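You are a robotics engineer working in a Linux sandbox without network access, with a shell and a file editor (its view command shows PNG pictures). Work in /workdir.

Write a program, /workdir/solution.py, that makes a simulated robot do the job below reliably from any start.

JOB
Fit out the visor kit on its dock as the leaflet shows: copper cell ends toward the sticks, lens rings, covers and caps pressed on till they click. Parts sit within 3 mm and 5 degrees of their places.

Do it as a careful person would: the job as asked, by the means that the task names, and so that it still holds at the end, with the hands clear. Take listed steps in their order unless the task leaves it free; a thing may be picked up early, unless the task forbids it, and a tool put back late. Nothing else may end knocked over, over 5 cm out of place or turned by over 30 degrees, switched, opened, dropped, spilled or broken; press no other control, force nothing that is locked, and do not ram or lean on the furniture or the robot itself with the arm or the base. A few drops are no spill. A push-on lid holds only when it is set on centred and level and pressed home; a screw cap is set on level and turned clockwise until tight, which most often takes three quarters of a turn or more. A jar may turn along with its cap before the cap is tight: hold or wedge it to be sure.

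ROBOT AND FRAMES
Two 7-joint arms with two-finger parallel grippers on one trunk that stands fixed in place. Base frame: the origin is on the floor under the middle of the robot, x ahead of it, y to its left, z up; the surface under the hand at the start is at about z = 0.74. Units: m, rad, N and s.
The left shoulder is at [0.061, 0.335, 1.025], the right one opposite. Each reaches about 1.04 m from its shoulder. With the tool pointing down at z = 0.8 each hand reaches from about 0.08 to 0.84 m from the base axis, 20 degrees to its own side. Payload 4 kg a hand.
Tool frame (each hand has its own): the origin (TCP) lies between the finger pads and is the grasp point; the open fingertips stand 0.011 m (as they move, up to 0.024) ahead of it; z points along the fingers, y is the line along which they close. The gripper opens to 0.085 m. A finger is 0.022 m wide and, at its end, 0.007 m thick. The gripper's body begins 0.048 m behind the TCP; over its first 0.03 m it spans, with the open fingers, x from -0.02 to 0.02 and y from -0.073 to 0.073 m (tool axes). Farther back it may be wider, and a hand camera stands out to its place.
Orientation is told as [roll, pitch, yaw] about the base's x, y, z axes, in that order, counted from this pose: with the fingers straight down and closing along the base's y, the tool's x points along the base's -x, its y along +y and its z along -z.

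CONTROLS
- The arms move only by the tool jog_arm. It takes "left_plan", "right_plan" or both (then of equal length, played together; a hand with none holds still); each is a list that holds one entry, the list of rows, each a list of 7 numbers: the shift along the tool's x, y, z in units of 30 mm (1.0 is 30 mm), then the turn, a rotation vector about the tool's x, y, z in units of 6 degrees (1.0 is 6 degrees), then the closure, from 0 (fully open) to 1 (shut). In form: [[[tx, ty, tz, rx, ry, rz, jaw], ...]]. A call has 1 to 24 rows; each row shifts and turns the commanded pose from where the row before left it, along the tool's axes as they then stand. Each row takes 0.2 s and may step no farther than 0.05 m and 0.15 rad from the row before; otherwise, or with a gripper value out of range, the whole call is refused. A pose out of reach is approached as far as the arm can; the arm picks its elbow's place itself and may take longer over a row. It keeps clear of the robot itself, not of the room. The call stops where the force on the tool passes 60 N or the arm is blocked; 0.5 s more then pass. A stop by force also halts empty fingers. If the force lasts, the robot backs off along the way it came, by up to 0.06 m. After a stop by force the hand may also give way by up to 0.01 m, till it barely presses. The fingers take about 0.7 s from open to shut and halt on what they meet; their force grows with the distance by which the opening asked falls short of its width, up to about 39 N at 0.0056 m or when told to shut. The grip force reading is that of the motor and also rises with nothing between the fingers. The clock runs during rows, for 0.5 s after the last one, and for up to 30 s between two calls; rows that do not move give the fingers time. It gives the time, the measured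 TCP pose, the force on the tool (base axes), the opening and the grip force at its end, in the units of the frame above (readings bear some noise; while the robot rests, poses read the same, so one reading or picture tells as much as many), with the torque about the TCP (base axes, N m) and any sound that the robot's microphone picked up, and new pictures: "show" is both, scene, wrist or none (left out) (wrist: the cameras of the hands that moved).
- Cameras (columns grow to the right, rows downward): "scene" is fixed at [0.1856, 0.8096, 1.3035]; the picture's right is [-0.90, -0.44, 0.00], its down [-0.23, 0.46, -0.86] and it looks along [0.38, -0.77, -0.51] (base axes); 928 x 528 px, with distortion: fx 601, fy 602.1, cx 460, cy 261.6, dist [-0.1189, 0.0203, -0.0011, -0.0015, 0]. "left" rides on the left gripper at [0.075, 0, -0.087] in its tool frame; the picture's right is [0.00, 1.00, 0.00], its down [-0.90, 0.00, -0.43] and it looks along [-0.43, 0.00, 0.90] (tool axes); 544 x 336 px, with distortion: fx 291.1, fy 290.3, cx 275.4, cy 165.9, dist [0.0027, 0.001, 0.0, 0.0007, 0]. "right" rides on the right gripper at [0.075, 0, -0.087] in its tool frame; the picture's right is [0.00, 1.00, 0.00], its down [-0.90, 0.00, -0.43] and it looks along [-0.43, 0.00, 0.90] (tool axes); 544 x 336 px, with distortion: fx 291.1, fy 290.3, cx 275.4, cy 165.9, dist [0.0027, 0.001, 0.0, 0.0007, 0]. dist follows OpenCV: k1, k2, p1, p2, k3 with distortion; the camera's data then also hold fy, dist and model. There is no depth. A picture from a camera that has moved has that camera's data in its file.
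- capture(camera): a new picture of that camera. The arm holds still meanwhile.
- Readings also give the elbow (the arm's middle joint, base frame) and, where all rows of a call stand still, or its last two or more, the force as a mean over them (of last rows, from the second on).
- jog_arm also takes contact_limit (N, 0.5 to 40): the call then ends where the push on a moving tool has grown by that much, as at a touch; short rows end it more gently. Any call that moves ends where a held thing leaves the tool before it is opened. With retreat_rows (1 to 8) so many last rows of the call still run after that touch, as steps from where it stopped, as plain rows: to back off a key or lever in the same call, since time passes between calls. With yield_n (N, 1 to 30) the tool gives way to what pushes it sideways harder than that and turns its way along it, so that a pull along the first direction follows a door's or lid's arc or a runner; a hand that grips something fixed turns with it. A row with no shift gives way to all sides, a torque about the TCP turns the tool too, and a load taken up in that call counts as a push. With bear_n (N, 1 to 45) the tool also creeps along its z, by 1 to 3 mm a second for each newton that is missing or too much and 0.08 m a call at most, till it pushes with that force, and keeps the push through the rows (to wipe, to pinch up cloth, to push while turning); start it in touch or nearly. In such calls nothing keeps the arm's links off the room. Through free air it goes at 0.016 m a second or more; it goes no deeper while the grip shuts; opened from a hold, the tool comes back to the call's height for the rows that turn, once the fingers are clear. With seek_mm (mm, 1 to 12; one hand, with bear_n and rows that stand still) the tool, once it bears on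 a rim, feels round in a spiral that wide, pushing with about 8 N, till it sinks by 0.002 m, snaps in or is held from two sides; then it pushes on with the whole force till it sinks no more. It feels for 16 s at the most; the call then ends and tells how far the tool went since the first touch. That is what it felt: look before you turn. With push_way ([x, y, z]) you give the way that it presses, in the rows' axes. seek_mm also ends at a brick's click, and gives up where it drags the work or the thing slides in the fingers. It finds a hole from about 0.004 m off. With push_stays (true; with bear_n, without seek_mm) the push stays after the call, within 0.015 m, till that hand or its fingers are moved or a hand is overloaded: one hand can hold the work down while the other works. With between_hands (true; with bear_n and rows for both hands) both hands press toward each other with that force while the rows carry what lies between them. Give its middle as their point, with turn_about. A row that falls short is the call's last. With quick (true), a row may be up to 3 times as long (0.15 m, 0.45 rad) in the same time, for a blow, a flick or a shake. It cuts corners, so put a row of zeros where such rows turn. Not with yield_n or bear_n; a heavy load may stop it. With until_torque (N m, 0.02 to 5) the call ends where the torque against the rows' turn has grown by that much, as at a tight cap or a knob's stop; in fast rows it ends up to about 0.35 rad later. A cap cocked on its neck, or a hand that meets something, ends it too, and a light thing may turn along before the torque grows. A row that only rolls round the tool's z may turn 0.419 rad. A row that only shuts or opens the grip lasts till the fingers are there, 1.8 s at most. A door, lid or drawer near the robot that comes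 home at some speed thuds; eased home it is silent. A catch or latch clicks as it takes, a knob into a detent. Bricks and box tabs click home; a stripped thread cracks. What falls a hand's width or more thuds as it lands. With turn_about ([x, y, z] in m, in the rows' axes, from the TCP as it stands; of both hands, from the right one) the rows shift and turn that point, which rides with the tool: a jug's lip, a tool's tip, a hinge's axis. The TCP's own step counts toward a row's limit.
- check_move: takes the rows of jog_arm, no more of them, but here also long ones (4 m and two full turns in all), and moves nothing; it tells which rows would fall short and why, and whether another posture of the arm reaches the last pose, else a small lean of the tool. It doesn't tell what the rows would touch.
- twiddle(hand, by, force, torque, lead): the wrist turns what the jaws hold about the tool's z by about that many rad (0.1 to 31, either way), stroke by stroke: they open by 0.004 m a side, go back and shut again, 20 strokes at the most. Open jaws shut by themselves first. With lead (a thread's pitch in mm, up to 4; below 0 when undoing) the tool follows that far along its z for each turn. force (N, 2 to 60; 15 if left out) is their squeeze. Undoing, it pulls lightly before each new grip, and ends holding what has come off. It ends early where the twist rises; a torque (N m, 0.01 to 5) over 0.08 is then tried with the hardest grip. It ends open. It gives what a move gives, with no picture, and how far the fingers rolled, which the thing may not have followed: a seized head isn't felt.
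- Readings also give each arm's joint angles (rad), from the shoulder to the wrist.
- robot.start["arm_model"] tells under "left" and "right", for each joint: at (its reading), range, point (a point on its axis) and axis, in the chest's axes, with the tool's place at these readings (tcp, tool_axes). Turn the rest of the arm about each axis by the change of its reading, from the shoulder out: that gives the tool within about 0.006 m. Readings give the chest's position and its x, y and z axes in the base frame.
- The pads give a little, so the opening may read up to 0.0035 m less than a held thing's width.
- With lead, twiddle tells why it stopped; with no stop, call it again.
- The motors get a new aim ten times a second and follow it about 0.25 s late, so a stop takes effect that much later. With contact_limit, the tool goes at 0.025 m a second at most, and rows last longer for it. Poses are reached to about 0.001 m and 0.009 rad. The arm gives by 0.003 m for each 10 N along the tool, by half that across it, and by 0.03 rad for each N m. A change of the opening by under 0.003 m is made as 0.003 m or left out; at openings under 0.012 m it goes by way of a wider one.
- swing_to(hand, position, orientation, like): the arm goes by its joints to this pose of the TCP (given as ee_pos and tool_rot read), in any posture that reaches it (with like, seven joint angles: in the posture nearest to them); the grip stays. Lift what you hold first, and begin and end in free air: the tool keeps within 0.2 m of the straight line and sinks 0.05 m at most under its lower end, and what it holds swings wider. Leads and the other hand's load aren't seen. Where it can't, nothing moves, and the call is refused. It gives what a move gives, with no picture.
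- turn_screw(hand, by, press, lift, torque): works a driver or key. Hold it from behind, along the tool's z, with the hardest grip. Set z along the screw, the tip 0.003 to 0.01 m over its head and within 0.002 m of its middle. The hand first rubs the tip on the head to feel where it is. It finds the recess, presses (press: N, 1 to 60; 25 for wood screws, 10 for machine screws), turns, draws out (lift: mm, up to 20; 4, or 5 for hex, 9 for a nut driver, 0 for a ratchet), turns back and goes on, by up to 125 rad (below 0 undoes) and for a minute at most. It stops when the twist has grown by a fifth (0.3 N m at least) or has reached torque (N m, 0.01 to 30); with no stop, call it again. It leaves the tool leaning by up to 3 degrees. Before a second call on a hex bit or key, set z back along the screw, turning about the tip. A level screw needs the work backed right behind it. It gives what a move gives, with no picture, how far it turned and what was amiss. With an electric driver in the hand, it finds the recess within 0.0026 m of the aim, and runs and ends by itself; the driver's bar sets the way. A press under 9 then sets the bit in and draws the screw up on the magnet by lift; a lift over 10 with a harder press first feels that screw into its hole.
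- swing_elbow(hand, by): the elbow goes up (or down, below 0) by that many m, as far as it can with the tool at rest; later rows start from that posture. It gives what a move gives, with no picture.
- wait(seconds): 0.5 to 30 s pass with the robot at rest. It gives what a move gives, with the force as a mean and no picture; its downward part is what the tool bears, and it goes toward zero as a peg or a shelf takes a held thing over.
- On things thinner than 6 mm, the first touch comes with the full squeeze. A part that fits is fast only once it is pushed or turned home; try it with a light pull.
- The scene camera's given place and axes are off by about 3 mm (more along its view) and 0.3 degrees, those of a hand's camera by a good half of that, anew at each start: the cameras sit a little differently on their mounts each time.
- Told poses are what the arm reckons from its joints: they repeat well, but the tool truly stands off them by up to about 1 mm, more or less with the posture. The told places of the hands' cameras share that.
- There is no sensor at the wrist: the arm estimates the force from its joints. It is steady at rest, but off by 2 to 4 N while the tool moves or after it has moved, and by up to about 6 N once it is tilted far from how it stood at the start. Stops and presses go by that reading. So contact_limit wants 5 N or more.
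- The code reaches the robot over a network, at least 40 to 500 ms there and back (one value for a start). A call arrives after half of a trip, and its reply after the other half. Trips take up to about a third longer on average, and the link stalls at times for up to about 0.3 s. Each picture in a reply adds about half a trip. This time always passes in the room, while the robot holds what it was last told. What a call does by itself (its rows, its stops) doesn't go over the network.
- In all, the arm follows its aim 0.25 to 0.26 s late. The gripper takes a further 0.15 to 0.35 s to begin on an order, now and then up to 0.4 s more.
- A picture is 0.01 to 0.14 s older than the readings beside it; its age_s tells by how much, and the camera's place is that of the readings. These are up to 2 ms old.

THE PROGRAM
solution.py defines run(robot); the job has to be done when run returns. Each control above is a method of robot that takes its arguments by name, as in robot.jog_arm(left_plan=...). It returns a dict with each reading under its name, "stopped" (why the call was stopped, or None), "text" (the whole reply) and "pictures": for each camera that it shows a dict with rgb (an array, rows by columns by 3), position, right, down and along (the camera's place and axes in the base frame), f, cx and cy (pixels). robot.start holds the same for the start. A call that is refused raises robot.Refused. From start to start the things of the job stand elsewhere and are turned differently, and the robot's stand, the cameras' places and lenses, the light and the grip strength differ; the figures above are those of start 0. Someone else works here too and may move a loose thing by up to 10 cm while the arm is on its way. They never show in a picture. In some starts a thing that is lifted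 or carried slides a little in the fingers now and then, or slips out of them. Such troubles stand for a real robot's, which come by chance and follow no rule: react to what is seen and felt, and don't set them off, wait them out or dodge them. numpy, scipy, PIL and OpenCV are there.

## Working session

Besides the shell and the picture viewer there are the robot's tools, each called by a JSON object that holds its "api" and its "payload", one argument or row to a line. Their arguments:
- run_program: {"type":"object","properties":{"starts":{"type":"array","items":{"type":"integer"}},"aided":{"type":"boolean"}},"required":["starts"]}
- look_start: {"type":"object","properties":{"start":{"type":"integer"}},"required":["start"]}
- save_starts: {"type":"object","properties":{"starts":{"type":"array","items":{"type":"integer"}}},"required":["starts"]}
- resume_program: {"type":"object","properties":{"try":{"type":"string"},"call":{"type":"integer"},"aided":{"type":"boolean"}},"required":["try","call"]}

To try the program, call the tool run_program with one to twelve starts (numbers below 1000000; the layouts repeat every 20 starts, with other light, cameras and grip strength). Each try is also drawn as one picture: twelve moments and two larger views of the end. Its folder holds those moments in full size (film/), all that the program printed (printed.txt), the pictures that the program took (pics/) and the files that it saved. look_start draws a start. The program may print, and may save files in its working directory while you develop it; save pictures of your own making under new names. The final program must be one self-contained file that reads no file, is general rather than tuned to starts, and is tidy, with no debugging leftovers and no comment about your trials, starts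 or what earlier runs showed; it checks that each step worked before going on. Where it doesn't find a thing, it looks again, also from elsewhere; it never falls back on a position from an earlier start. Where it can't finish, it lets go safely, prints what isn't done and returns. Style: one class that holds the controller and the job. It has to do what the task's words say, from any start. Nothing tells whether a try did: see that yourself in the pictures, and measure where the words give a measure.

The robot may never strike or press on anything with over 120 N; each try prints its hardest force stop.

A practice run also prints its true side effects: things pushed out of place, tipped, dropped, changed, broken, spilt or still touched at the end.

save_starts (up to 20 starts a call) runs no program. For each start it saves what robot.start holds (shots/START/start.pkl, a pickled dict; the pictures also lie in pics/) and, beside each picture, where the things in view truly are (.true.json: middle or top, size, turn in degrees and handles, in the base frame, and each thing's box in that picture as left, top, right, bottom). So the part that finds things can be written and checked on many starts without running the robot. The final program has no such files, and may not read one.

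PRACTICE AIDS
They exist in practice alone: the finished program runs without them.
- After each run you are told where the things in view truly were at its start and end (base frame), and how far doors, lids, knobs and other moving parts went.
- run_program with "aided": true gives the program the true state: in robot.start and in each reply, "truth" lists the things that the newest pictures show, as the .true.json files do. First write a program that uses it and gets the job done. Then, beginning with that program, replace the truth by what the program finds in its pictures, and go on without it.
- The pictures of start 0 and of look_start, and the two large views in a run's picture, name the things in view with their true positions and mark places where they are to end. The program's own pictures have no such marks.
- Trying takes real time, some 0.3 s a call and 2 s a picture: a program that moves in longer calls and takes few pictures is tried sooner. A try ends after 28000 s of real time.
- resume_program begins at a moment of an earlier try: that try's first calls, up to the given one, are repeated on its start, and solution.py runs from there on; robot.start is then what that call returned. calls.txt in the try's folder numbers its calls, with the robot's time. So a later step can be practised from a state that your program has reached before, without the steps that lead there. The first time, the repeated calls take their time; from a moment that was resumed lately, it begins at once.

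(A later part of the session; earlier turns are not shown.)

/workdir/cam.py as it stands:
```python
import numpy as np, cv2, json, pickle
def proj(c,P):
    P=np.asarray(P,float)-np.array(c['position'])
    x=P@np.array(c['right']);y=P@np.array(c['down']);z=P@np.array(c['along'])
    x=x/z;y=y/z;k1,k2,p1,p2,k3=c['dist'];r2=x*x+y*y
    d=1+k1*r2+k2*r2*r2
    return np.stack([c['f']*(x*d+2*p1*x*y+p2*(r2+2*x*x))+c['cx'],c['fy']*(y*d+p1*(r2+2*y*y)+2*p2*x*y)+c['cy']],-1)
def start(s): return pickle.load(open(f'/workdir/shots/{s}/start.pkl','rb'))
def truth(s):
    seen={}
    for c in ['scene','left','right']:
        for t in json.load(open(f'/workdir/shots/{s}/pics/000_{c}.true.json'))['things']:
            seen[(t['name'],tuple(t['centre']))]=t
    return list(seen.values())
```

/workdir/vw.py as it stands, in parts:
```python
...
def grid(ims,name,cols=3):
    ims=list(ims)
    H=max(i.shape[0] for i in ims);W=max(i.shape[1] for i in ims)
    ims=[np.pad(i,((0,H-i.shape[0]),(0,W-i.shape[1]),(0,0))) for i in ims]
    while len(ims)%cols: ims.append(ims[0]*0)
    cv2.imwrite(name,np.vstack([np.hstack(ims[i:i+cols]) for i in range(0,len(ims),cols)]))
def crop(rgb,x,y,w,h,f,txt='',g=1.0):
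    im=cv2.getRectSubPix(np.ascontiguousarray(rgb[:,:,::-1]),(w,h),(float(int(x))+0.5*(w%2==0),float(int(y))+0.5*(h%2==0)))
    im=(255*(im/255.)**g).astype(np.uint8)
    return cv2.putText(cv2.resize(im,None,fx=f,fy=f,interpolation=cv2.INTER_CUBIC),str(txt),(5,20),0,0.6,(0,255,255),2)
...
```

```bash
cd /workdir; cat x1.py; cat collect.py
```

```text
import numpy as np, pickle, time
from scipy.spatial.transform import Rotation as Rot
np.set_printoptions(precision=4,suppress=True,linewidth=200)
R0=np.diag([-1.,1,-1])
def rpy(r): return Rot.from_euler('xyz',r).as_matrix()@R0
def TT(p,R):
    T=np.eye(4);T[:3,:3]=R;T[:3,3]=p;return T
def ik(h,T,psi):
    s=1 if h=='left' else -1
    S=np.array([0.06,0.33*s,1.025]);a,b,c=0.4208,0.3144,0.3095
    W=T[:3,3]-c*T[:3,2];d=np.linalg.norm(W-S);u=(W-S)/d
    if d>a+b-0.004: return None
    v=np.array([0,0,1.])-u[2]*u;v/=np.linalg.norm(v);w=np.cross(u,v)
    m=(a*a-b*b+d*d)/2/d;r=np.sqrt(a*a-m*m)
    E=S+u*m+r*(np.cos(psi)*v+np.sin(psi)*w)
    e1=(E-S)/a;e2=(W-E)/b
    q2=np.arccos(e1[2]);az=np.arctan2(e1[1],e1[0])
    F=Rot.from_euler('ZY',[az,q2]).as_matrix();e=F.T@e2
    q4=np.arccos(e[2]);t3=np.arctan2(e[1],e[0])
    F=F@Rot.from_euler('ZY',[t3,q4]).as_matrix()
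    t5,q6,t7=Rot.from_matrix(F.T@T[:3,:3]@np.diag([-1,-1,1])).as_euler('ZYZ')
    return np.array([-s*az,q2,s*t3,q4,s*t5,q6,s*t7])
LIM=np.array([3.05,2.2,3.05,2.53,3.05,2.04,3.05])
def best(h,T):
    o=[]
    for psi in np.linspace(-0.7,0.7,15):
        q=ik(h,T,psi)
        if q is None: return None
        m=(LIM-np.abs(q)).min()
        o.append((min(m,0.3)-0.1*abs(psi),m,q))
    o.sort(key=lambda x:-x[0])
    return o[0][2] if o[0][1]>0.05 else None
class C:
    def __init__(s,robot):
        s.r=robot; s.last=robot.start; s.log=[]; s.jaw={'left':0,'right':0}
    def pose(s,h): return TT(np.array(s.last[h+'_ee_pos']), rpy(s.last[h+'_tool_rot']))
    def err(s,h,T):
        A=s.pose(h);return (A[:3,3]-T[:3,3])*1000,Rot.from_matrix(A[:3,:3]@T[:3,:3].T).as_rotvec()*1000
    def go(s,h,T,jaw=None,step=0.04,**kw):
        if jaw is not None: s.jaw[h]=jaw
        p=T[:3,3];R=T[:3,:3]
        while True:
            A=s.pose(h);p0=A[:3,3];Ra=A[:3,:3]
            rv=Rot.from_matrix(Ra.T@R).as_rotvec()
            n=int(max(1,np.ceil(np.linalg.norm(p-p0)/step),np.ceil(np.linalg.norm(rv)/0.14)))
            rows=[];Rc=Ra
            for i in range(min(n,24)):
                rows.append([*map(float,Rc.T@(p-p0)/n/0.03),*map(float,rv/n/np.radians(6)),s.jaw[h]])
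                Rc=Rc@Rot.from_rotvec(rv/n).as_matrix()
            s.last=s.r.jog_arm(**{h+'_plan':[rows]},**kw)
            if n<=24 or s.last['stopped']: break
        print('go',h,p,s.last['t'],*s.err(h,T),s.last['stopped'],np.array(s.last[h+'_joint angles']),s.last[h+'_contact_force'],s.last[h+'_opening'],{k:v for k,v in s.last.items() if not k.startswith(('left_','right_','chest')) and k not in('text','t','stopped','pictures','truth')})
    def swing(s,h,T):
        q=best(h,T)
        if q is None: print('no ik');return False
        try:
            s.last=s.r.swing_to(hand=h,position=T[:3,3].tolist(),orientation=Rot.from_matrix(T[:3,:3]@R0).as_euler('xyz').tolist(),like=q.tolist())
        except s.r.Refused as e:
            print('refused',e);return False
        print('swing',h,T[:3,3],s.last['t'],*s.err(h,T),s.last['stopped'],q,np.array(s.last[h+'_joint angles'])-q)
        return True
    def view(s,target,dist,pitch,yaw,aim=(-0.33,0,0.944)):
        R=rpy([0,0,yaw])@Rot.from_rotvec([0,pitch,0]).as_matrix()
        cam=np.array(target)-R@np.array(aim)*dist
        return TT(cam-R@np.array([0.075,0,-0.087]),R)
    def snap(s,h,tag=''):
        r=s.r.capture(camera=h)
        s.log.append(dict(tag=tag,hand=h,pic=r['pictures'][h],truth=r.get('truth'),state={k:v for k,v in s.last.items() if k not in('pictures','truth','arm_model')}))
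    def save(s): pickle.dump(s.log,open('log.pkl','wb'))
    def psi(s,h):
        sg=1 if h=='left' else -1
        S=np.array([0.06,0.33*sg,1.025]);T=s.pose(h);u=T[:3,3]-0.3095*T[:3,2]-S;u/=np.linalg.norm(u)
        v=np.array([0,0,1.])-u[2]*u;v/=np.linalg.norm(v);e=np.array(s.last[h+'_elbow'])-S
        return np.arctan2(e@np.cross(u,v),e@v)
    def move(s,h,T):
        q=best(h,T);sg=1 if h=='left' else -1
        if q is None: raise RuntimeError('no ik')
        A=s.pose(h);D=A[:3,:3].T@T[:3,:3]
        ax=np.cross([0,0,1],D[:,2]);sw=ax/max(np.linalg.norm(ax),1e-9)*np.arccos(np.clip(D[2,2],-1,1))
        tw=(Rot.from_rotvec(sw).inv()*Rot.from_matrix(D)).as_rotvec()[2]
        tw+=2*np.pi*np.round((sg*(q[6]-s.last[h+'_joint angles'][6])-tw)/2/np.pi)
        n=int(max(1,np.ceil(np.linalg.norm(T[:3,3]-A[:3,3])/0.04),np.ceil((abs(tw)+np.linalg.norm(sw))/0.14)))
        P=[TT(A[:3,3]+t*(T[:3,3]-A[:3,3]),A[:3,:3]@(Rot.from_rotvec(sw*t)*Rot.from_rotvec([0,0,tw*t])).as_matrix()) for t in np.linspace(0,1,n+1)]
        rows=[]
        for a,b in zip(P,P[1:]):
            d=np.linalg.inv(a)@b
            rows.append([*map(float,d[:3,3]/0.03),*map(float,Rot.from_matrix(d[:3,:3]).as_rotvec()/np.radians(6)),s.jaw[h]])
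        for i in range(0,n,12):
            s.last=s.r.jog_arm(**{h+'_plan':[rows[i:i+12]]})
            print('  mv',h,s.last['t'],round(s.psi(h),2),s.last[h+'_elbow'],np.array(s.last[h+'_joint angles']))
            if s.last['stopped'] or 'out of reach' in s.last['text']: s.save();raise RuntimeError(s.last['text'])
        print('move',h,T[:3,3],*s.err(h,T),q)
import numpy as np, pickle, time
from scipy.spatial.transform import Rotation as Rot
np.set_printoptions(precision=4,suppress=True,linewidth=200)
R0=np.diag([-1.,1,-1])
def rpy(r): return Rot.from_euler('xyz',r).as_matrix()@R0
def TT(p,R):
    T=np.eye(4);T[:3,:3]=R;T[:3,3]=p;return T
def ik(h,T,psi):
    s=1 if h=='left' else -1
    S=np.array([0.06,0.33*s,1.025]);a,b,c=0.4208,0.3144,0.3095
    W=T[:3,3]-c*T[:3,2];d=np.linalg.norm(W-S);u=(W-S)/d
    if d>a+b-0.004: return None
    v=np.array([0,0,1.])-u[2]*u;v/=np.linalg.norm(v);w=np.cross(u,v)
    m=(a*a-b*b+d*d)/2/d;r=np.sqrt(a*a-m*m)
    E=S+u*m+r*(np.cos(psi)*v+np.sin(psi)*w)
    e1=(E-S)/a;e2=(W-E)/b
    q2=np.arccos(e1[2]);az=np.arctan2(e1[1],e1[0])
    F=Rot.from_euler('ZY',[az,q2]).as_matrix();e=F.T@e2
    q4=np.arccos(e[2]);t3=np.arctan2(e[1],e[0])
    F=F@Rot.from_euler('ZY',[t3,q4]).as_matrix()
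    t5,q6,t7=Rot.from_matrix(F.T@T[:3,:3]@np.diag([-1,-1,1])).as_euler('ZYZ')
    return np.array([-s*az,q2,s*t3,q4,s*t5,q6,s*t7])
LIM=np.array([3.05,2.2,3.05,2.53,3.05,2.04,3.05])
def best(h,T):
    o=[]
    for psi in np.linspace(-0.7,0.7,15):
        q=ik(h,T,psi)
        if q is None: return None
        m=(LIM-np.abs(q)).min()
        o.append((min(m,0.3)-0.1*abs(psi),m,q))
    o.sort(key=lambda x:-x[0])
    return o[0][2] if o[0][1]>0.05 else None
class C:
    def __init__(s,robot):
        s.r=robot; s.last=robot.start; s.log=[]; s.jaw={'left':0,'right':0}
    def pose(s,h): return TT(np.array(s.last[h+'_ee_pos']), rpy(s.last[h+'_tool_rot']))
    def err(s,h,T):
        A=s.pose(h);return (A[:3,3]-T[:3,3])*1000,Rot.from_matrix(A[:3,:3]@T[:3,:3].T).as_rotvec()*1000
    def go(s,h,T,jaw=None,step=0.04,**kw):
        if jaw is not None: s.jaw[h]=jaw
        p=T[:3,3];R=T[:3,:3]
        while True:
            A=s.pose(h);p0=A[:3,3];Ra=A[:3,:3]
            rv=Rot.from_matrix(Ra.T@R).as_rotvec()
            n=int(max(1,np.ceil(np.linalg.norm(p-p0)/step),np.ceil(np.linalg.norm(rv)/0.14)))
            rows=[];Rc=Ra
            for i in range(min(n,24)):
                rows.append([*map(float,Rc.T@(p-p0)/n/0.03),*map(float,rv/n/np.radians(6)),s.jaw[h]])
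                Rc=Rc@Rot.from_rotvec(rv/n).as_matrix()
            s.last=s.r.jog_arm(**{h+'_plan':[rows]},**kw)
            if n<=24 or s.last['stopped']: break
        0 and print('go',h,p,s.last['t'],*s.err(h,T),s.last['stopped'],np.array(s.last[h+'_joint angles']),s.last[h+'_contact_force'],s.last[h+'_opening'],{k:v for k,v in s.last.items() if not k.startswith(('left_','right_','chest')) and k not in('text','t','stopped','pictures','truth')})
    def swing(s,h,T):
        q=best(h,T)
        if q is None: print('no ik');return False
        try:
            s.last=s.r.swing_to(hand=h,position=T[:3,3].tolist(),orientation=Rot.from_matrix(T[:3,:3]@R0).as_euler('xyz').tolist(),like=q.tolist())
        except s.r.Refused as e:
            0 and print('refused',e);return False
        0 and print('swing',h,T[:3,3],s.last['t'],*s.err(h,T),s.last['stopped'],q,np.array(s.last[h+'_joint angles'])-q)
        return True
    def view(s,target,dist,pitch,yaw,aim=(-0.33,0,0.944)):
        R=rpy([0,0,yaw])@Rot.from_rotvec([0,pitch,0]).as_matrix()
        cam=np.array(target)-R@np.array(aim)*dist
        return TT(cam-R@np.array([0.075,0,-0.087]),R)
    def snap(s,h,tag=''):
        r=s.r.capture(camera=h)
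        s.log.append(dict(tag=tag,hand=h,pic=r['pictures'][h],truth=r.get('truth'),state={k:v for k,v in s.last.items() if k not in('pictures','truth','arm_model')}))
    def save(s): pickle.dump(s.log,open('log.pkl','wb'))
    def psi(s,h):
        sg=1 if h=='left' else -1
        S=np.array([0.06,0.33*sg,1.025]);T=s.pose(h);u=T[:3,3]-0.3095*T[:3,2]-S;u/=np.linalg.norm(u)
        v=np.array([0,0,1.])-u[2]*u;v/=np.linalg.norm(v);e=np.array(s.last[h+'_elbow'])-S
        return np.arctan2(e@np.cross(u,v),e@v)
    def move(s,h,T):
        q=best(h,T);sg=1 if h=='left' else -1
        if q is None: raise RuntimeError('no ik')
        A=s.pose(h);D=A[:3,:3].T@T[:3,:3]
        ax=np.cross([0,0,1],D[:,2]);sw=ax/max(np.linalg.norm(ax),1e-9)*np.arccos(np.clip(D[2,2],-1,1))
        tw=(Rot.from_rotvec(sw).inv()*Rot.from_matrix(D)).as_rotvec()[2]
        tw+=2*np.pi*np.round((sg*(q[6]-s.last[h+'_joint angles'][6])-tw)/2/np.pi)
        n=int(max(1,np.ceil(np.linalg.norm(T[:3,3]-A[:3,3])/0.04),np.ceil((abs(tw)+np.linalg.norm(sw))/0.14)))
        P=[TT(A[:3,3]+t*(T[:3,3]-A[:3,3]),A[:3,:3]@(Rot.from_rotvec(sw*t)*Rot.from_rotvec([0,0,tw*t])).as_matrix()) for t in np.linspace(0,1,n+1)]
        rows=[]
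        for a,b in zip(P,P[1:]):
            d=np.linalg.inv(a)@b
            rows.append([*map(float,d[:3,3]/0.03),*map(float,Rot.from_matrix(d[:3,:3]).as_rotvec()/np.radians(6)),s.jaw[h]])
        for i in range(0,n,12):
            s.last=s.r.jog_arm(**{h+'_plan':[rows[i:i+12]]})
            0 and print('  mv',h,s.last['t'],round(s.psi(h),2),s.last[h+'_elbow'],np.array(s.last[h+'_joint angles']))
            if s.last['stopped'] or 'out of reach' in s.last['text']: s.save();raise RuntimeError(s.last['text'])
        0 and print('move',h,T[:3,3],*s.err(h,T),q)
def ok(h,T):
    q=ik(h,T,0)
    return q is not None and abs(q[6])<2.7 and 0.3<q[5]<1.9 and 0.25<q[3]<2.35 and abs(q[4])<2 and abs(q[2])<0.1
def best(h,T): return ik(h,T,0)
def run(robot):
    c=C(robot);rng=np.random.default_rng(int(robot.start['left_ee_pos'][0]*1e4))
    c.log.append(dict(tag='start',pics=robot.start['pictures'],truth=robot.start['truth'],state={k:v for k,v in robot.start.items() if k not in('pictures','truth')}))
    R=Rot.from_rotvec([0,-0.4,0]).as_matrix()@rpy([0,0,np.pi])
    def sv(x,y): return TT(np.array([x,y,1.1])-R@[0.075,0,-0.087],R)
    park={h:TT([0.4,0.33*s,1.02],rpy([0,0,np.pi])) for h,s in(('left',1),('right',-1))}
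    for h in('right','left'): c.swing(h,park[h])
    tr={}
    for h,ys in(('left',(0.1,0.36)),('right',(-0.09,-0.31))):
        for x,y in((0.52,ys[0]),(0.72,ys[0]),(0.72,ys[1]),(0.52,ys[1])):
            c.move(h,sv(x,y));c.snap(h,'survey')
            for t in c.log[-1]['truth']: tr[(t['name'],t['centre'][1]>0.1 if t['name'] in('battery cell','cell cover','control wand','stick cap') else 0)]=t
        c.move(h,park[h])
    pad=tr[('face pad',0)]['centre'];bx,by=pad[0]-0.092,pad[1]+0.11
    G=np.array([[x,y,z] for x,y,z in[(0.107,0.022,-0.09),(0.107,-0.022,-0.09),(0.02,0.075,-0.04),(0.02,-0.075,-0.04),(-0.02,0.075,-0.04),(-0.02,-0.075,-0.04),(0.011,0.055,0.012),(-0.011,0.055,0.012),(0.011,-0.055,0.012),(-0.011,-0.055,0.012),(-0.056,0,-0.08)]])
    def free(T):
        P=G@T[:3,:3].T+T[:3,3]
        return (P[:,0]<bx+0.16+0.5*(P[:,2]-0.74)).all() and P[:,1].min()>by-0.57 and P[:,2].min()>0.812
    for h,s in(('left',1),('right',-1)):
        for t in sorted(tr.values(),key=lambda t:t['centre'][0]):
            n=t['name'];p=np.array(t['centre'])
            if 'visor kit' in n or (p[1]-by)*s<0: continue
            up={'charging dock':0.17,'trial visor':0.12,'face pad':0.12}.get(n,0.075)
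            out=p-[0.06,0.33*s,0];out[2]=0;out/=np.linalg.norm(out)
            cand=[]
            for tilt in(0,0.12,0.24,0.36,0.5):
                for yaw in np.arange(24)*np.pi/12:
                    Rr=Rot.from_rotvec(np.cross(out,[0,0,1])*tilt).as_matrix()@rpy([0,0,yaw])
                    B=TT(p-Rr[:,2]*up*(1+tilt),Rr)
                    A=B.copy();A[:3,3]+=-out*0.03+[0,0,0.03]+Rr[:,1]*0.05*np.sign(Rr[:,1]@-out)
                    if ok(h,A) and ok(h,B) and free(A) and free(B):
                        cand.append((tilt*10+rng.random()+0.15*abs(ik(h,B,0)[6]-c.last[h+'_joint angles'][6]),A,B))
            if not cand: print('none',n);continue
            _,A,B=min(cand,key=lambda x:x[0])
            c.move(h,A);c.snap(h,n);c.move(h,B);c.snap(h,n);c.move(h,A)
        c.move(h,park[h])
    c.save()
```

View /workdir/start0/pics/000_scene.png

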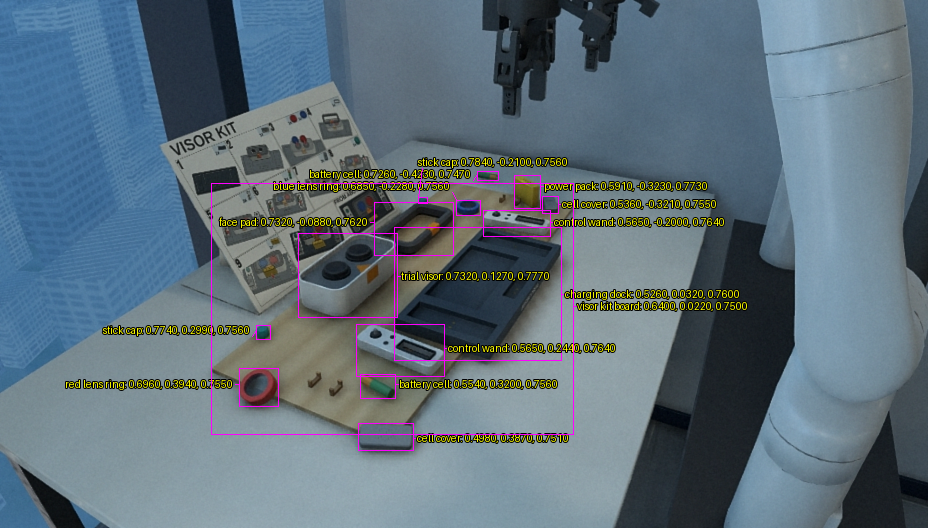

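```bash
cd /workdir; cat tab.py; python3 -c "
from cam import *
for t in truth(1): print({k:v for k,v in t.items() if k!='box'})
"; ls runs; ls runs/008_start1; ls v | head -50
```

```text
import json,glob,collections
T=collections.defaultdict(list)
for s in range(20):
    seen={}
    for c in ['scene','left','right']:
        for t in json.load(open(f'shots/{s}/pics/000_{c}.true.json'))['things']:
            seen[(t['name'],tuple(t['centre']))]=t
    for k,t in sorted(seen.items()):
        T[t['name']].append((s,t))
for n,l in T.items():
    print(n, l[0][1]['size'], set(k for s,t in l for k in t))
    for s,t in l: print('  ',s,*t['centre'],t['yaw'],t['tilt'],*t['foot_top_z'])
{'name': 'charging dock', 'centre': [0.627, -0.036, 0.761], 'size': [0.33, 0.156, 0.024], 'yaw': -89.0, 'tilt': 0, 'foot_top_z': [0.749, 0.773]}
{'name': 'trial visor', 'centre': [0.786, 0.071, 0.777], 'size': [0.176, 0.092, 0.057], 'yaw': -89.0, 'tilt': 0, 'foot_top_z': [0.749, 0.806]}
{'name': 'face pad', 'centre': [0.788, -0.144, 0.762], 'size': [0.176, 0.092, 0.026], 'yaw': -89.0, 'tilt': 0, 'foot_top_z': [0.749, 0.775]}
{'name': 'power pack', 'centre': [0.743, -0.35, 0.773], 'size': [0.07, 0.02, 0.048], 'yaw': 154.0, 'tilt': 0, 'foot_top_z': [0.749, 0.797]}
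{'name': 'control wand', 'centre': [0.618, 0.186, 0.764], 'size': [0.04, 0.13, 0.031], 'yaw': -93.0, 'tilt': 0, 'foot_top_z': [0.749, 0.78]}
{'name': 'battery cell', 'centre': [0.751, 0.22, 0.756], 'size': [0.014, 0.05, 0.014], 'yaw': -131.0, 'tilt': 0, 'foot_top_z': [0.749, 0.763]}
{'name': 'control wand', 'centre': [0.622, -0.258, 0.764], 'size': [0.04, 0.13, 0.031], 'yaw': -85.0, 'tilt': 0, 'foot_top_z': [0.749, 0.78]}
{'name': 'battery cell', 'centre': [0.632, -0.395, 0.756], 'size': [0.014, 0.05, 0.014], 'yaw': -177.0, 'tilt': 0, 'foot_top_z': [0.749, 0.763]}
{'name': 'blue lens ring', 'centre': [0.742, -0.285, 0.756], 'size': [0.049, 0.049, 0.014], 'yaw': -89.0, 'tilt': 0, 'foot_top_z': [0.749, 0.762]}
{'name': 'cell cover', 'centre': [0.539, 0.331, 0.752], 'size': [0.028, 0.064, 0.012], 'yaw': 96.0, 'tilt': 15, 'foot_top_z': [0.739, 0.764]}
{'name': 'stick cap', 'centre': [0.81, 0.202, 0.756], 'size': [0.019, 0.019, 0.014], 'yaw': -1.0, 'tilt': 0, 'foot_top_z': [0.749, 0.763]}
{'name': 'red lens ring', 'centre': [0.792, 0.317, 0.756], 'size': [0.049, 0.049, 0.014], 'yaw': 163.0, 'tilt': 0, 'foot_top_z': [0.749, 0.762]}
{'name': 'cell cover', 'centre': [0.57, -0.409, 0.754], 'size': [0.028, 0.064, 0.012], 'yaw': 27.0, 'tilt': 15, 'foot_top_z': [0.739, 0.77]}
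{'name': 'stick cap', 'centre': [0.646, -0.318, 0.756], 'size': [0.019, 0.019, 0.014], 'yaw': 68.0, 'tilt': 0, 'foot_top_z': [0.749, 0.763]}
002_start12
003_start0
004_start0
005_start11
006_start11
007_start16
007_start5
008_start0
008_start1
008_start10
008_start12
008_start15
008_start18
008_start19
008_start2
008_start3
008_start4
008_start6
008_start8
calls.txt
film
film.png
log.pkl
pics
printed.txt
solution.py
a.png
b.png
```

```bash
cd /workdir; python3 -c "
import pickle,numpy as np
from vw import *
L=pickle.load(open('runs/008_start1/log.pkl','rb'))
print([(i,e['tag']) for i,e in enumerate(L)])
grid([e['pic']['rgb'][:,:,::-1] for e in L[1:9]],'v/a.png',3)
"
```

```text
[(0, 'start'), (1, 'survey'), (2, 'survey'), (3, 'survey'), (4, 'survey'), (5, 'survey'), (6, 'survey'), (7, 'survey'), (8, 'survey'), (9, 'cell cover'), (10, 'cell cover'), (11, 'control wand'), (12, 'control wand'), (13, 'battery cell'), (14, 'battery cell'), (15, 'trial visor'), (16, 'trial visor'), (17, 'red lens ring'), (18, 'red lens ring'), (19, 'stick cap'), (20, 'stick cap'), (21, 'cell cover'), (22, 'cell cover'), (23, 'control wand'), (24, 'control wand'), (25, 'charging dock'), (26, 'charging dock'), (27, 'battery cell'), (28, 'battery cell'), (29, 'stick cap'), (30, 'stick cap'), (31, 'blue lens ring'), (32, 'blue lens ring'), (33, 'power pack'), (34, 'power pack'), (35, 'face pad'), (36, 'face pad')]
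```

View /workdir/v/a.png

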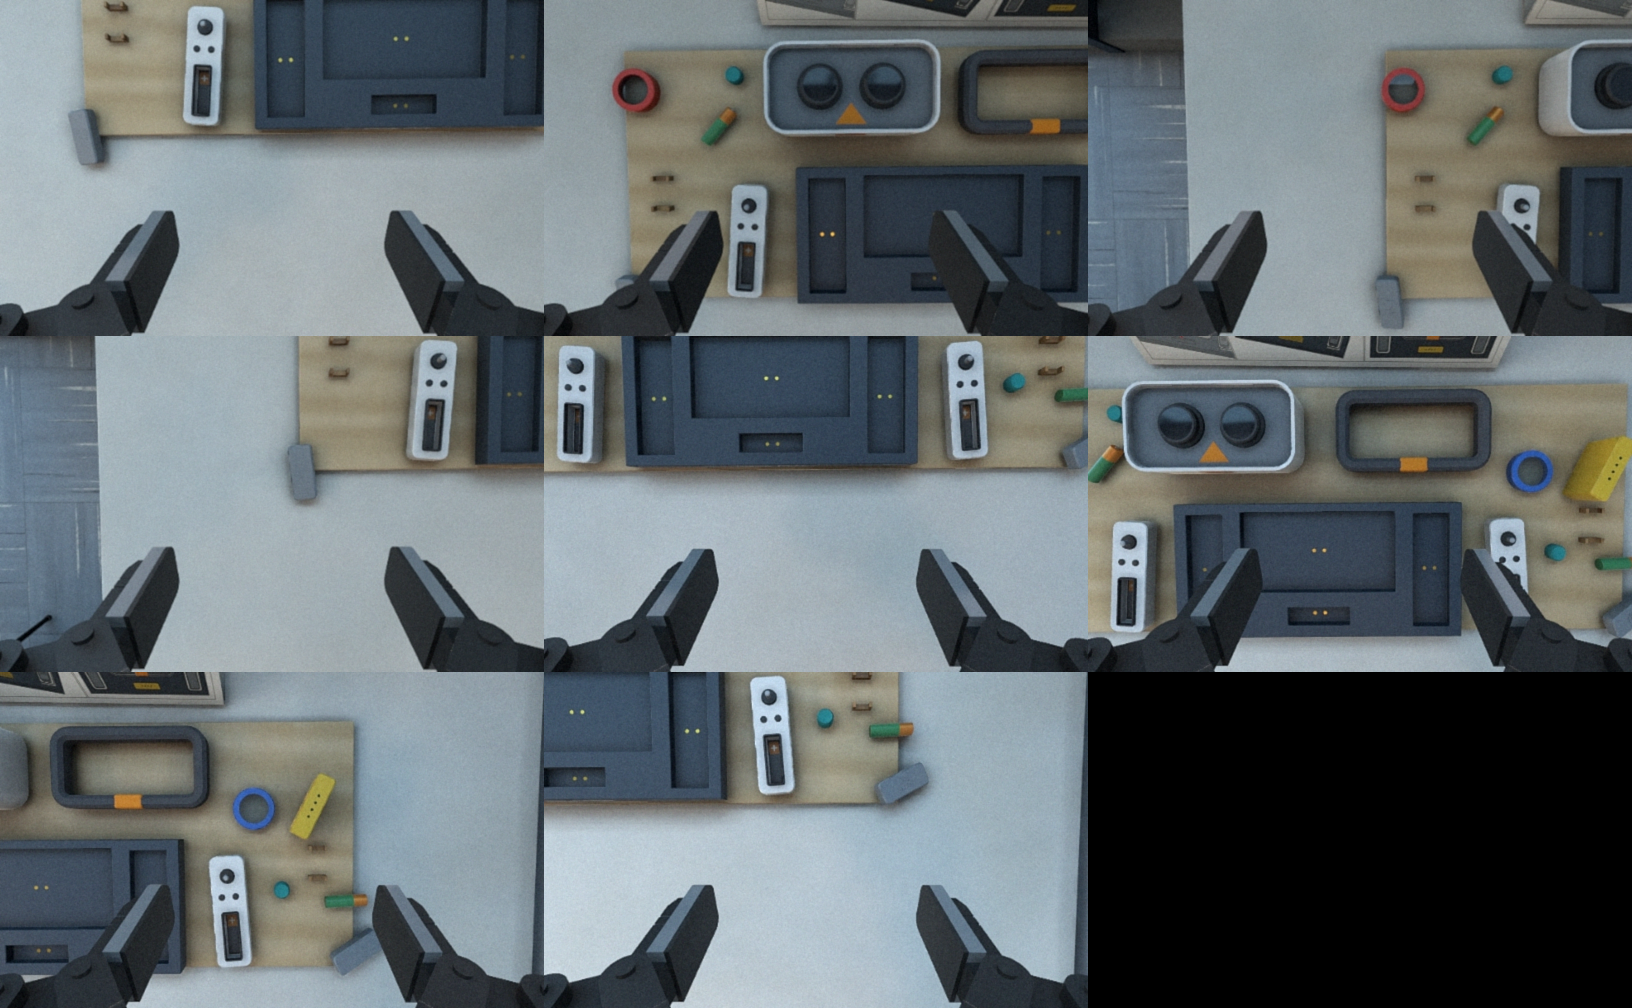

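```bash
cd /workdir; python3 -c "
import pickle,numpy as np
from vw import *
L=pickle.load(open('runs/008_start1/log.pkl','rb'))
grid([L[i]['pic']['rgb'][:,:,::-1] for i in (10,12,14,16,18,20,26,34,36)],'v/a.png',3)
print(L[12]['truth'][0])
"
```

```text
{'name': 'charging dock', 'centre': [0.627, -0.036, 0.761], 'size': [0.33, 0.156, 0.024], 'yaw': -89.0, 'tilt': 0, 'foot_top_z': [0.749, 0.773]}
```

View /workdir/v/a.png

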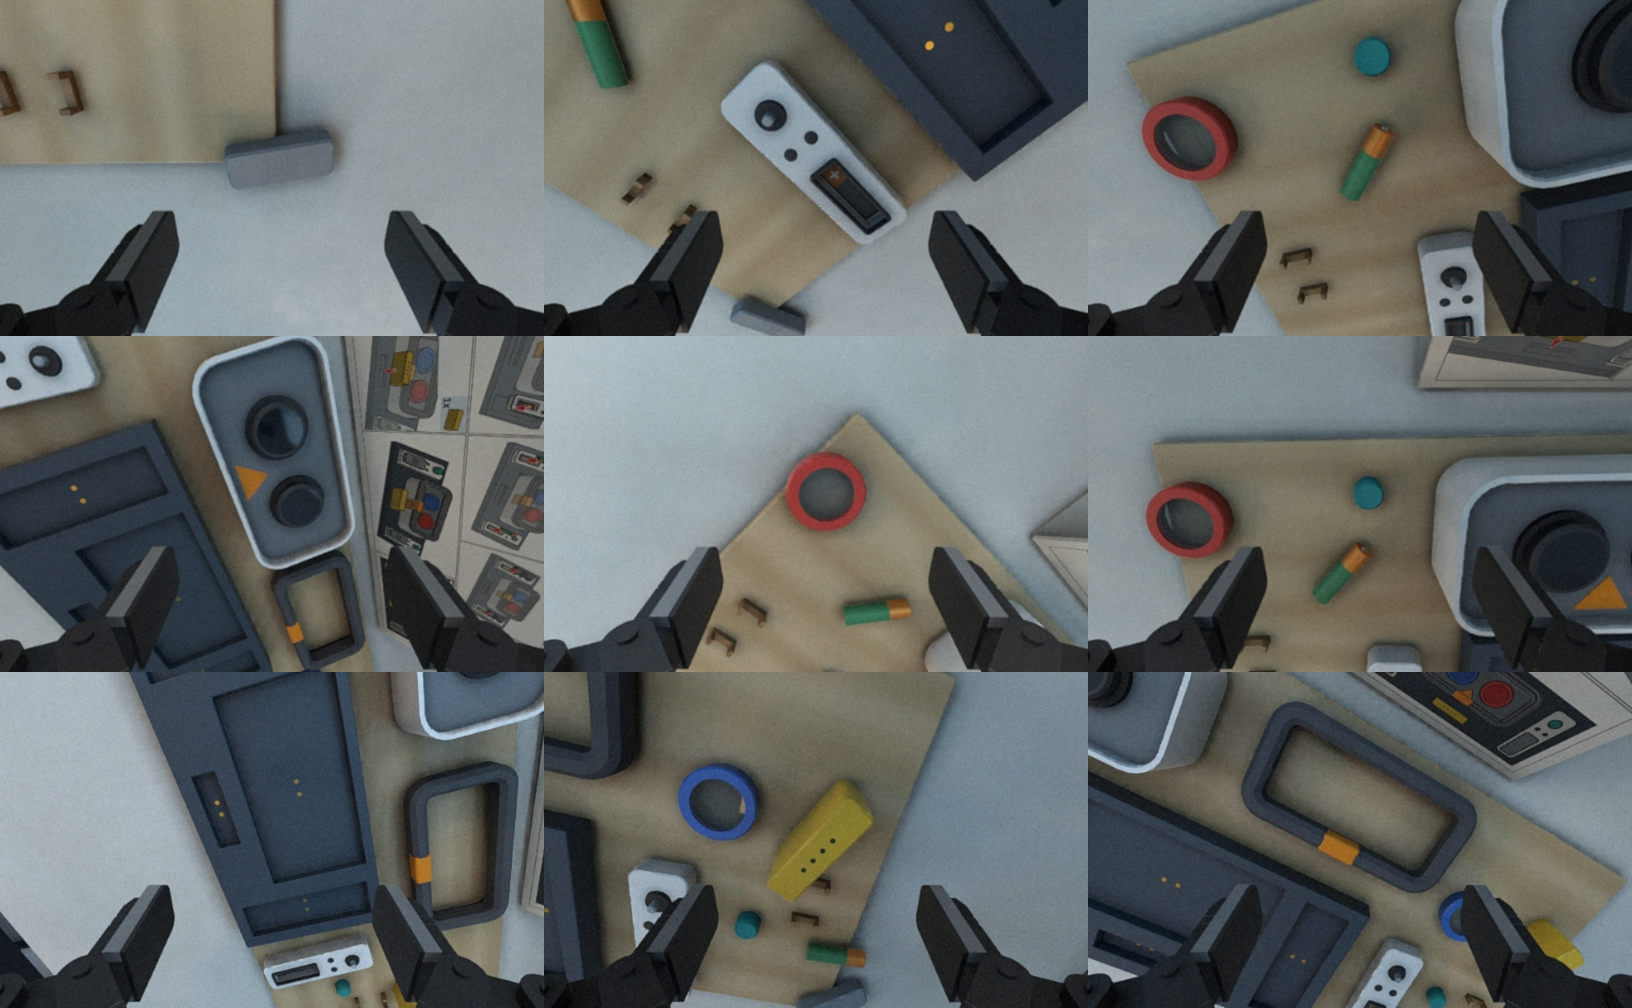

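```bash
cd /workdir; python3 -c "
import pickle,numpy as np,glob
from vw import *
from cam import proj
ims=[]
for f in sorted(glob.glob('runs/00[78]*/log.pkl')):
    L=pickle.load(open(f,'rb'))
    for i,e in enumerate(L):
        if e['tag']=='control wand' and L[i-1]['tag']=='control wand' and (i%2==0):
            c=e['pic'];t=[t for t in e['truth'] if t['name']=='control wand']
            t=min(t,key=lambda t:np.linalg.norm(np.array(t['centre'])-c['position']))
            u=proj(c,t['centre']);g=cv2.cvtColor(c['rgb'],cv2.COLOR_RGB2GRAY)
            ims.append((cv2.Laplacian(cv2.GaussianBlur(g,(0,0),0.8),cv2.CV_32F).std()/g.mean(),crop(c['rgb'],u[0],u[1],240,200,2.2,f[9:-8]+' '+str(i),0.65)))
ims.sort(key=lambda x:-x[0])
grid([i[1] for i in ims[:6]],'v/a.png',3)
"
```

```text
(no output)
```

View /workdir/v/a.png

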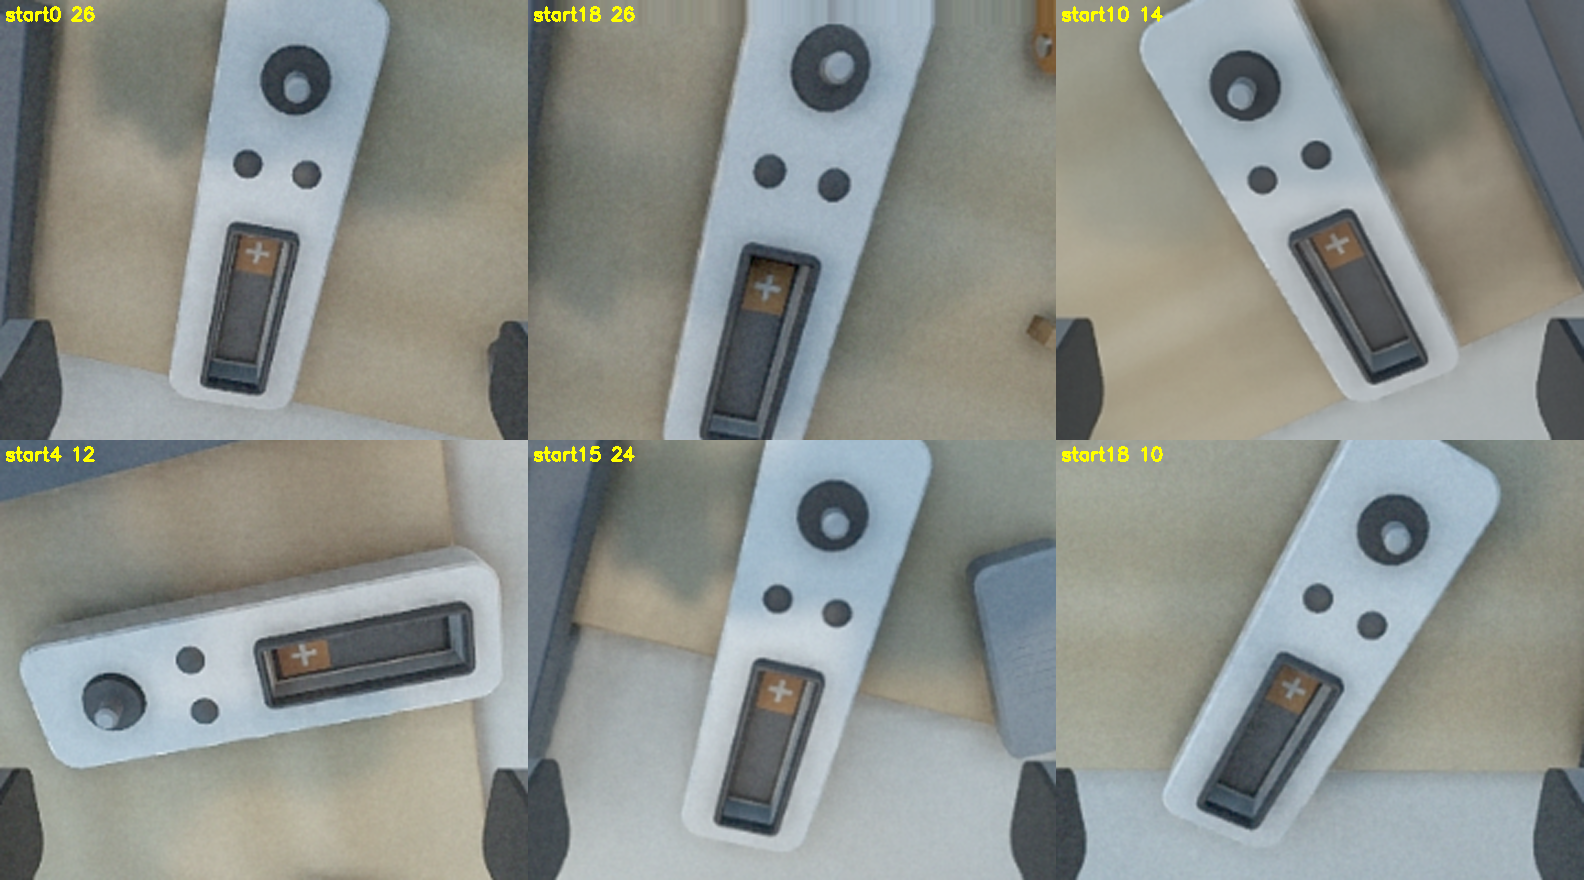

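```bash
cd /workdir; python3 -c "
import pickle,numpy as np,glob
from vw import *
from cam import proj
out=[]
for name,n,w,h,f in (('trial visor',3,320,250,1.65),('face pad',3,320,250,1.65)):
  ims=[]
  for fn in sorted(glob.glob('runs/00[78]*/log.pkl')):
    L=pickle.load(open(fn,'rb'))
    for i,e in enumerate(L):
        if e['tag']==name and L[i-1]['tag']==name and (i%2==0):
            c=e['pic'];t=[t for t in e['truth'] if t['name']==name]
            t=min(t,key=lambda t:np.linalg.norm(np.array(t['centre'])-c['position']))
            u=proj(c,t['centre']);g=cv2.cvtColor(c['rgb'],cv2.COLOR_RGB2GRAY)
            ims.append((cv2.Laplacian(cv2.GaussianBlur(g,(0,0),0.8),cv2.CV_32F).std()/g.mean(),crop(c['rgb'],u[0],u[1],w,h,f,fn[9:-8]+' '+str(i),0.55)))
  ims.sort(key=lambda x:-x[0]);out+=[i[1] for i in ims[:n]]
L=pickle.load(open('runs/006_start11/log.pkl','rb'))
print([(i,e['tag']) for i,e in enumerate(L)])
for i in (3,13,17): out.append(crop(L[i]['pic']['rgb'],272,168,200,156,2.64,L[i]['tag'],0.55))
grid(out,'v/a.png',3)
"
```

```text
[(0, 'cell cover pre'), (1, 'cell cover held'), (2, 'cell cover side'), (3, 'cell cover under'), (4, 'cell cover side2'), (5, 'stick cap pre'), (6, 'stick cap held'), (7, 'stick cap side'), (8, 'stick cap under'), (9, 'stick cap side2'), (10, 'blue lens ring pre'), (11, 'blue lens ring held'), (12, 'blue lens ring side'), (13, 'blue lens ring under'), (14, 'blue lens ring side2'), (15, 'face pad held'), (16, 'face pad side'), (17, 'face pad under'), (18, 'face pad side2')]
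```

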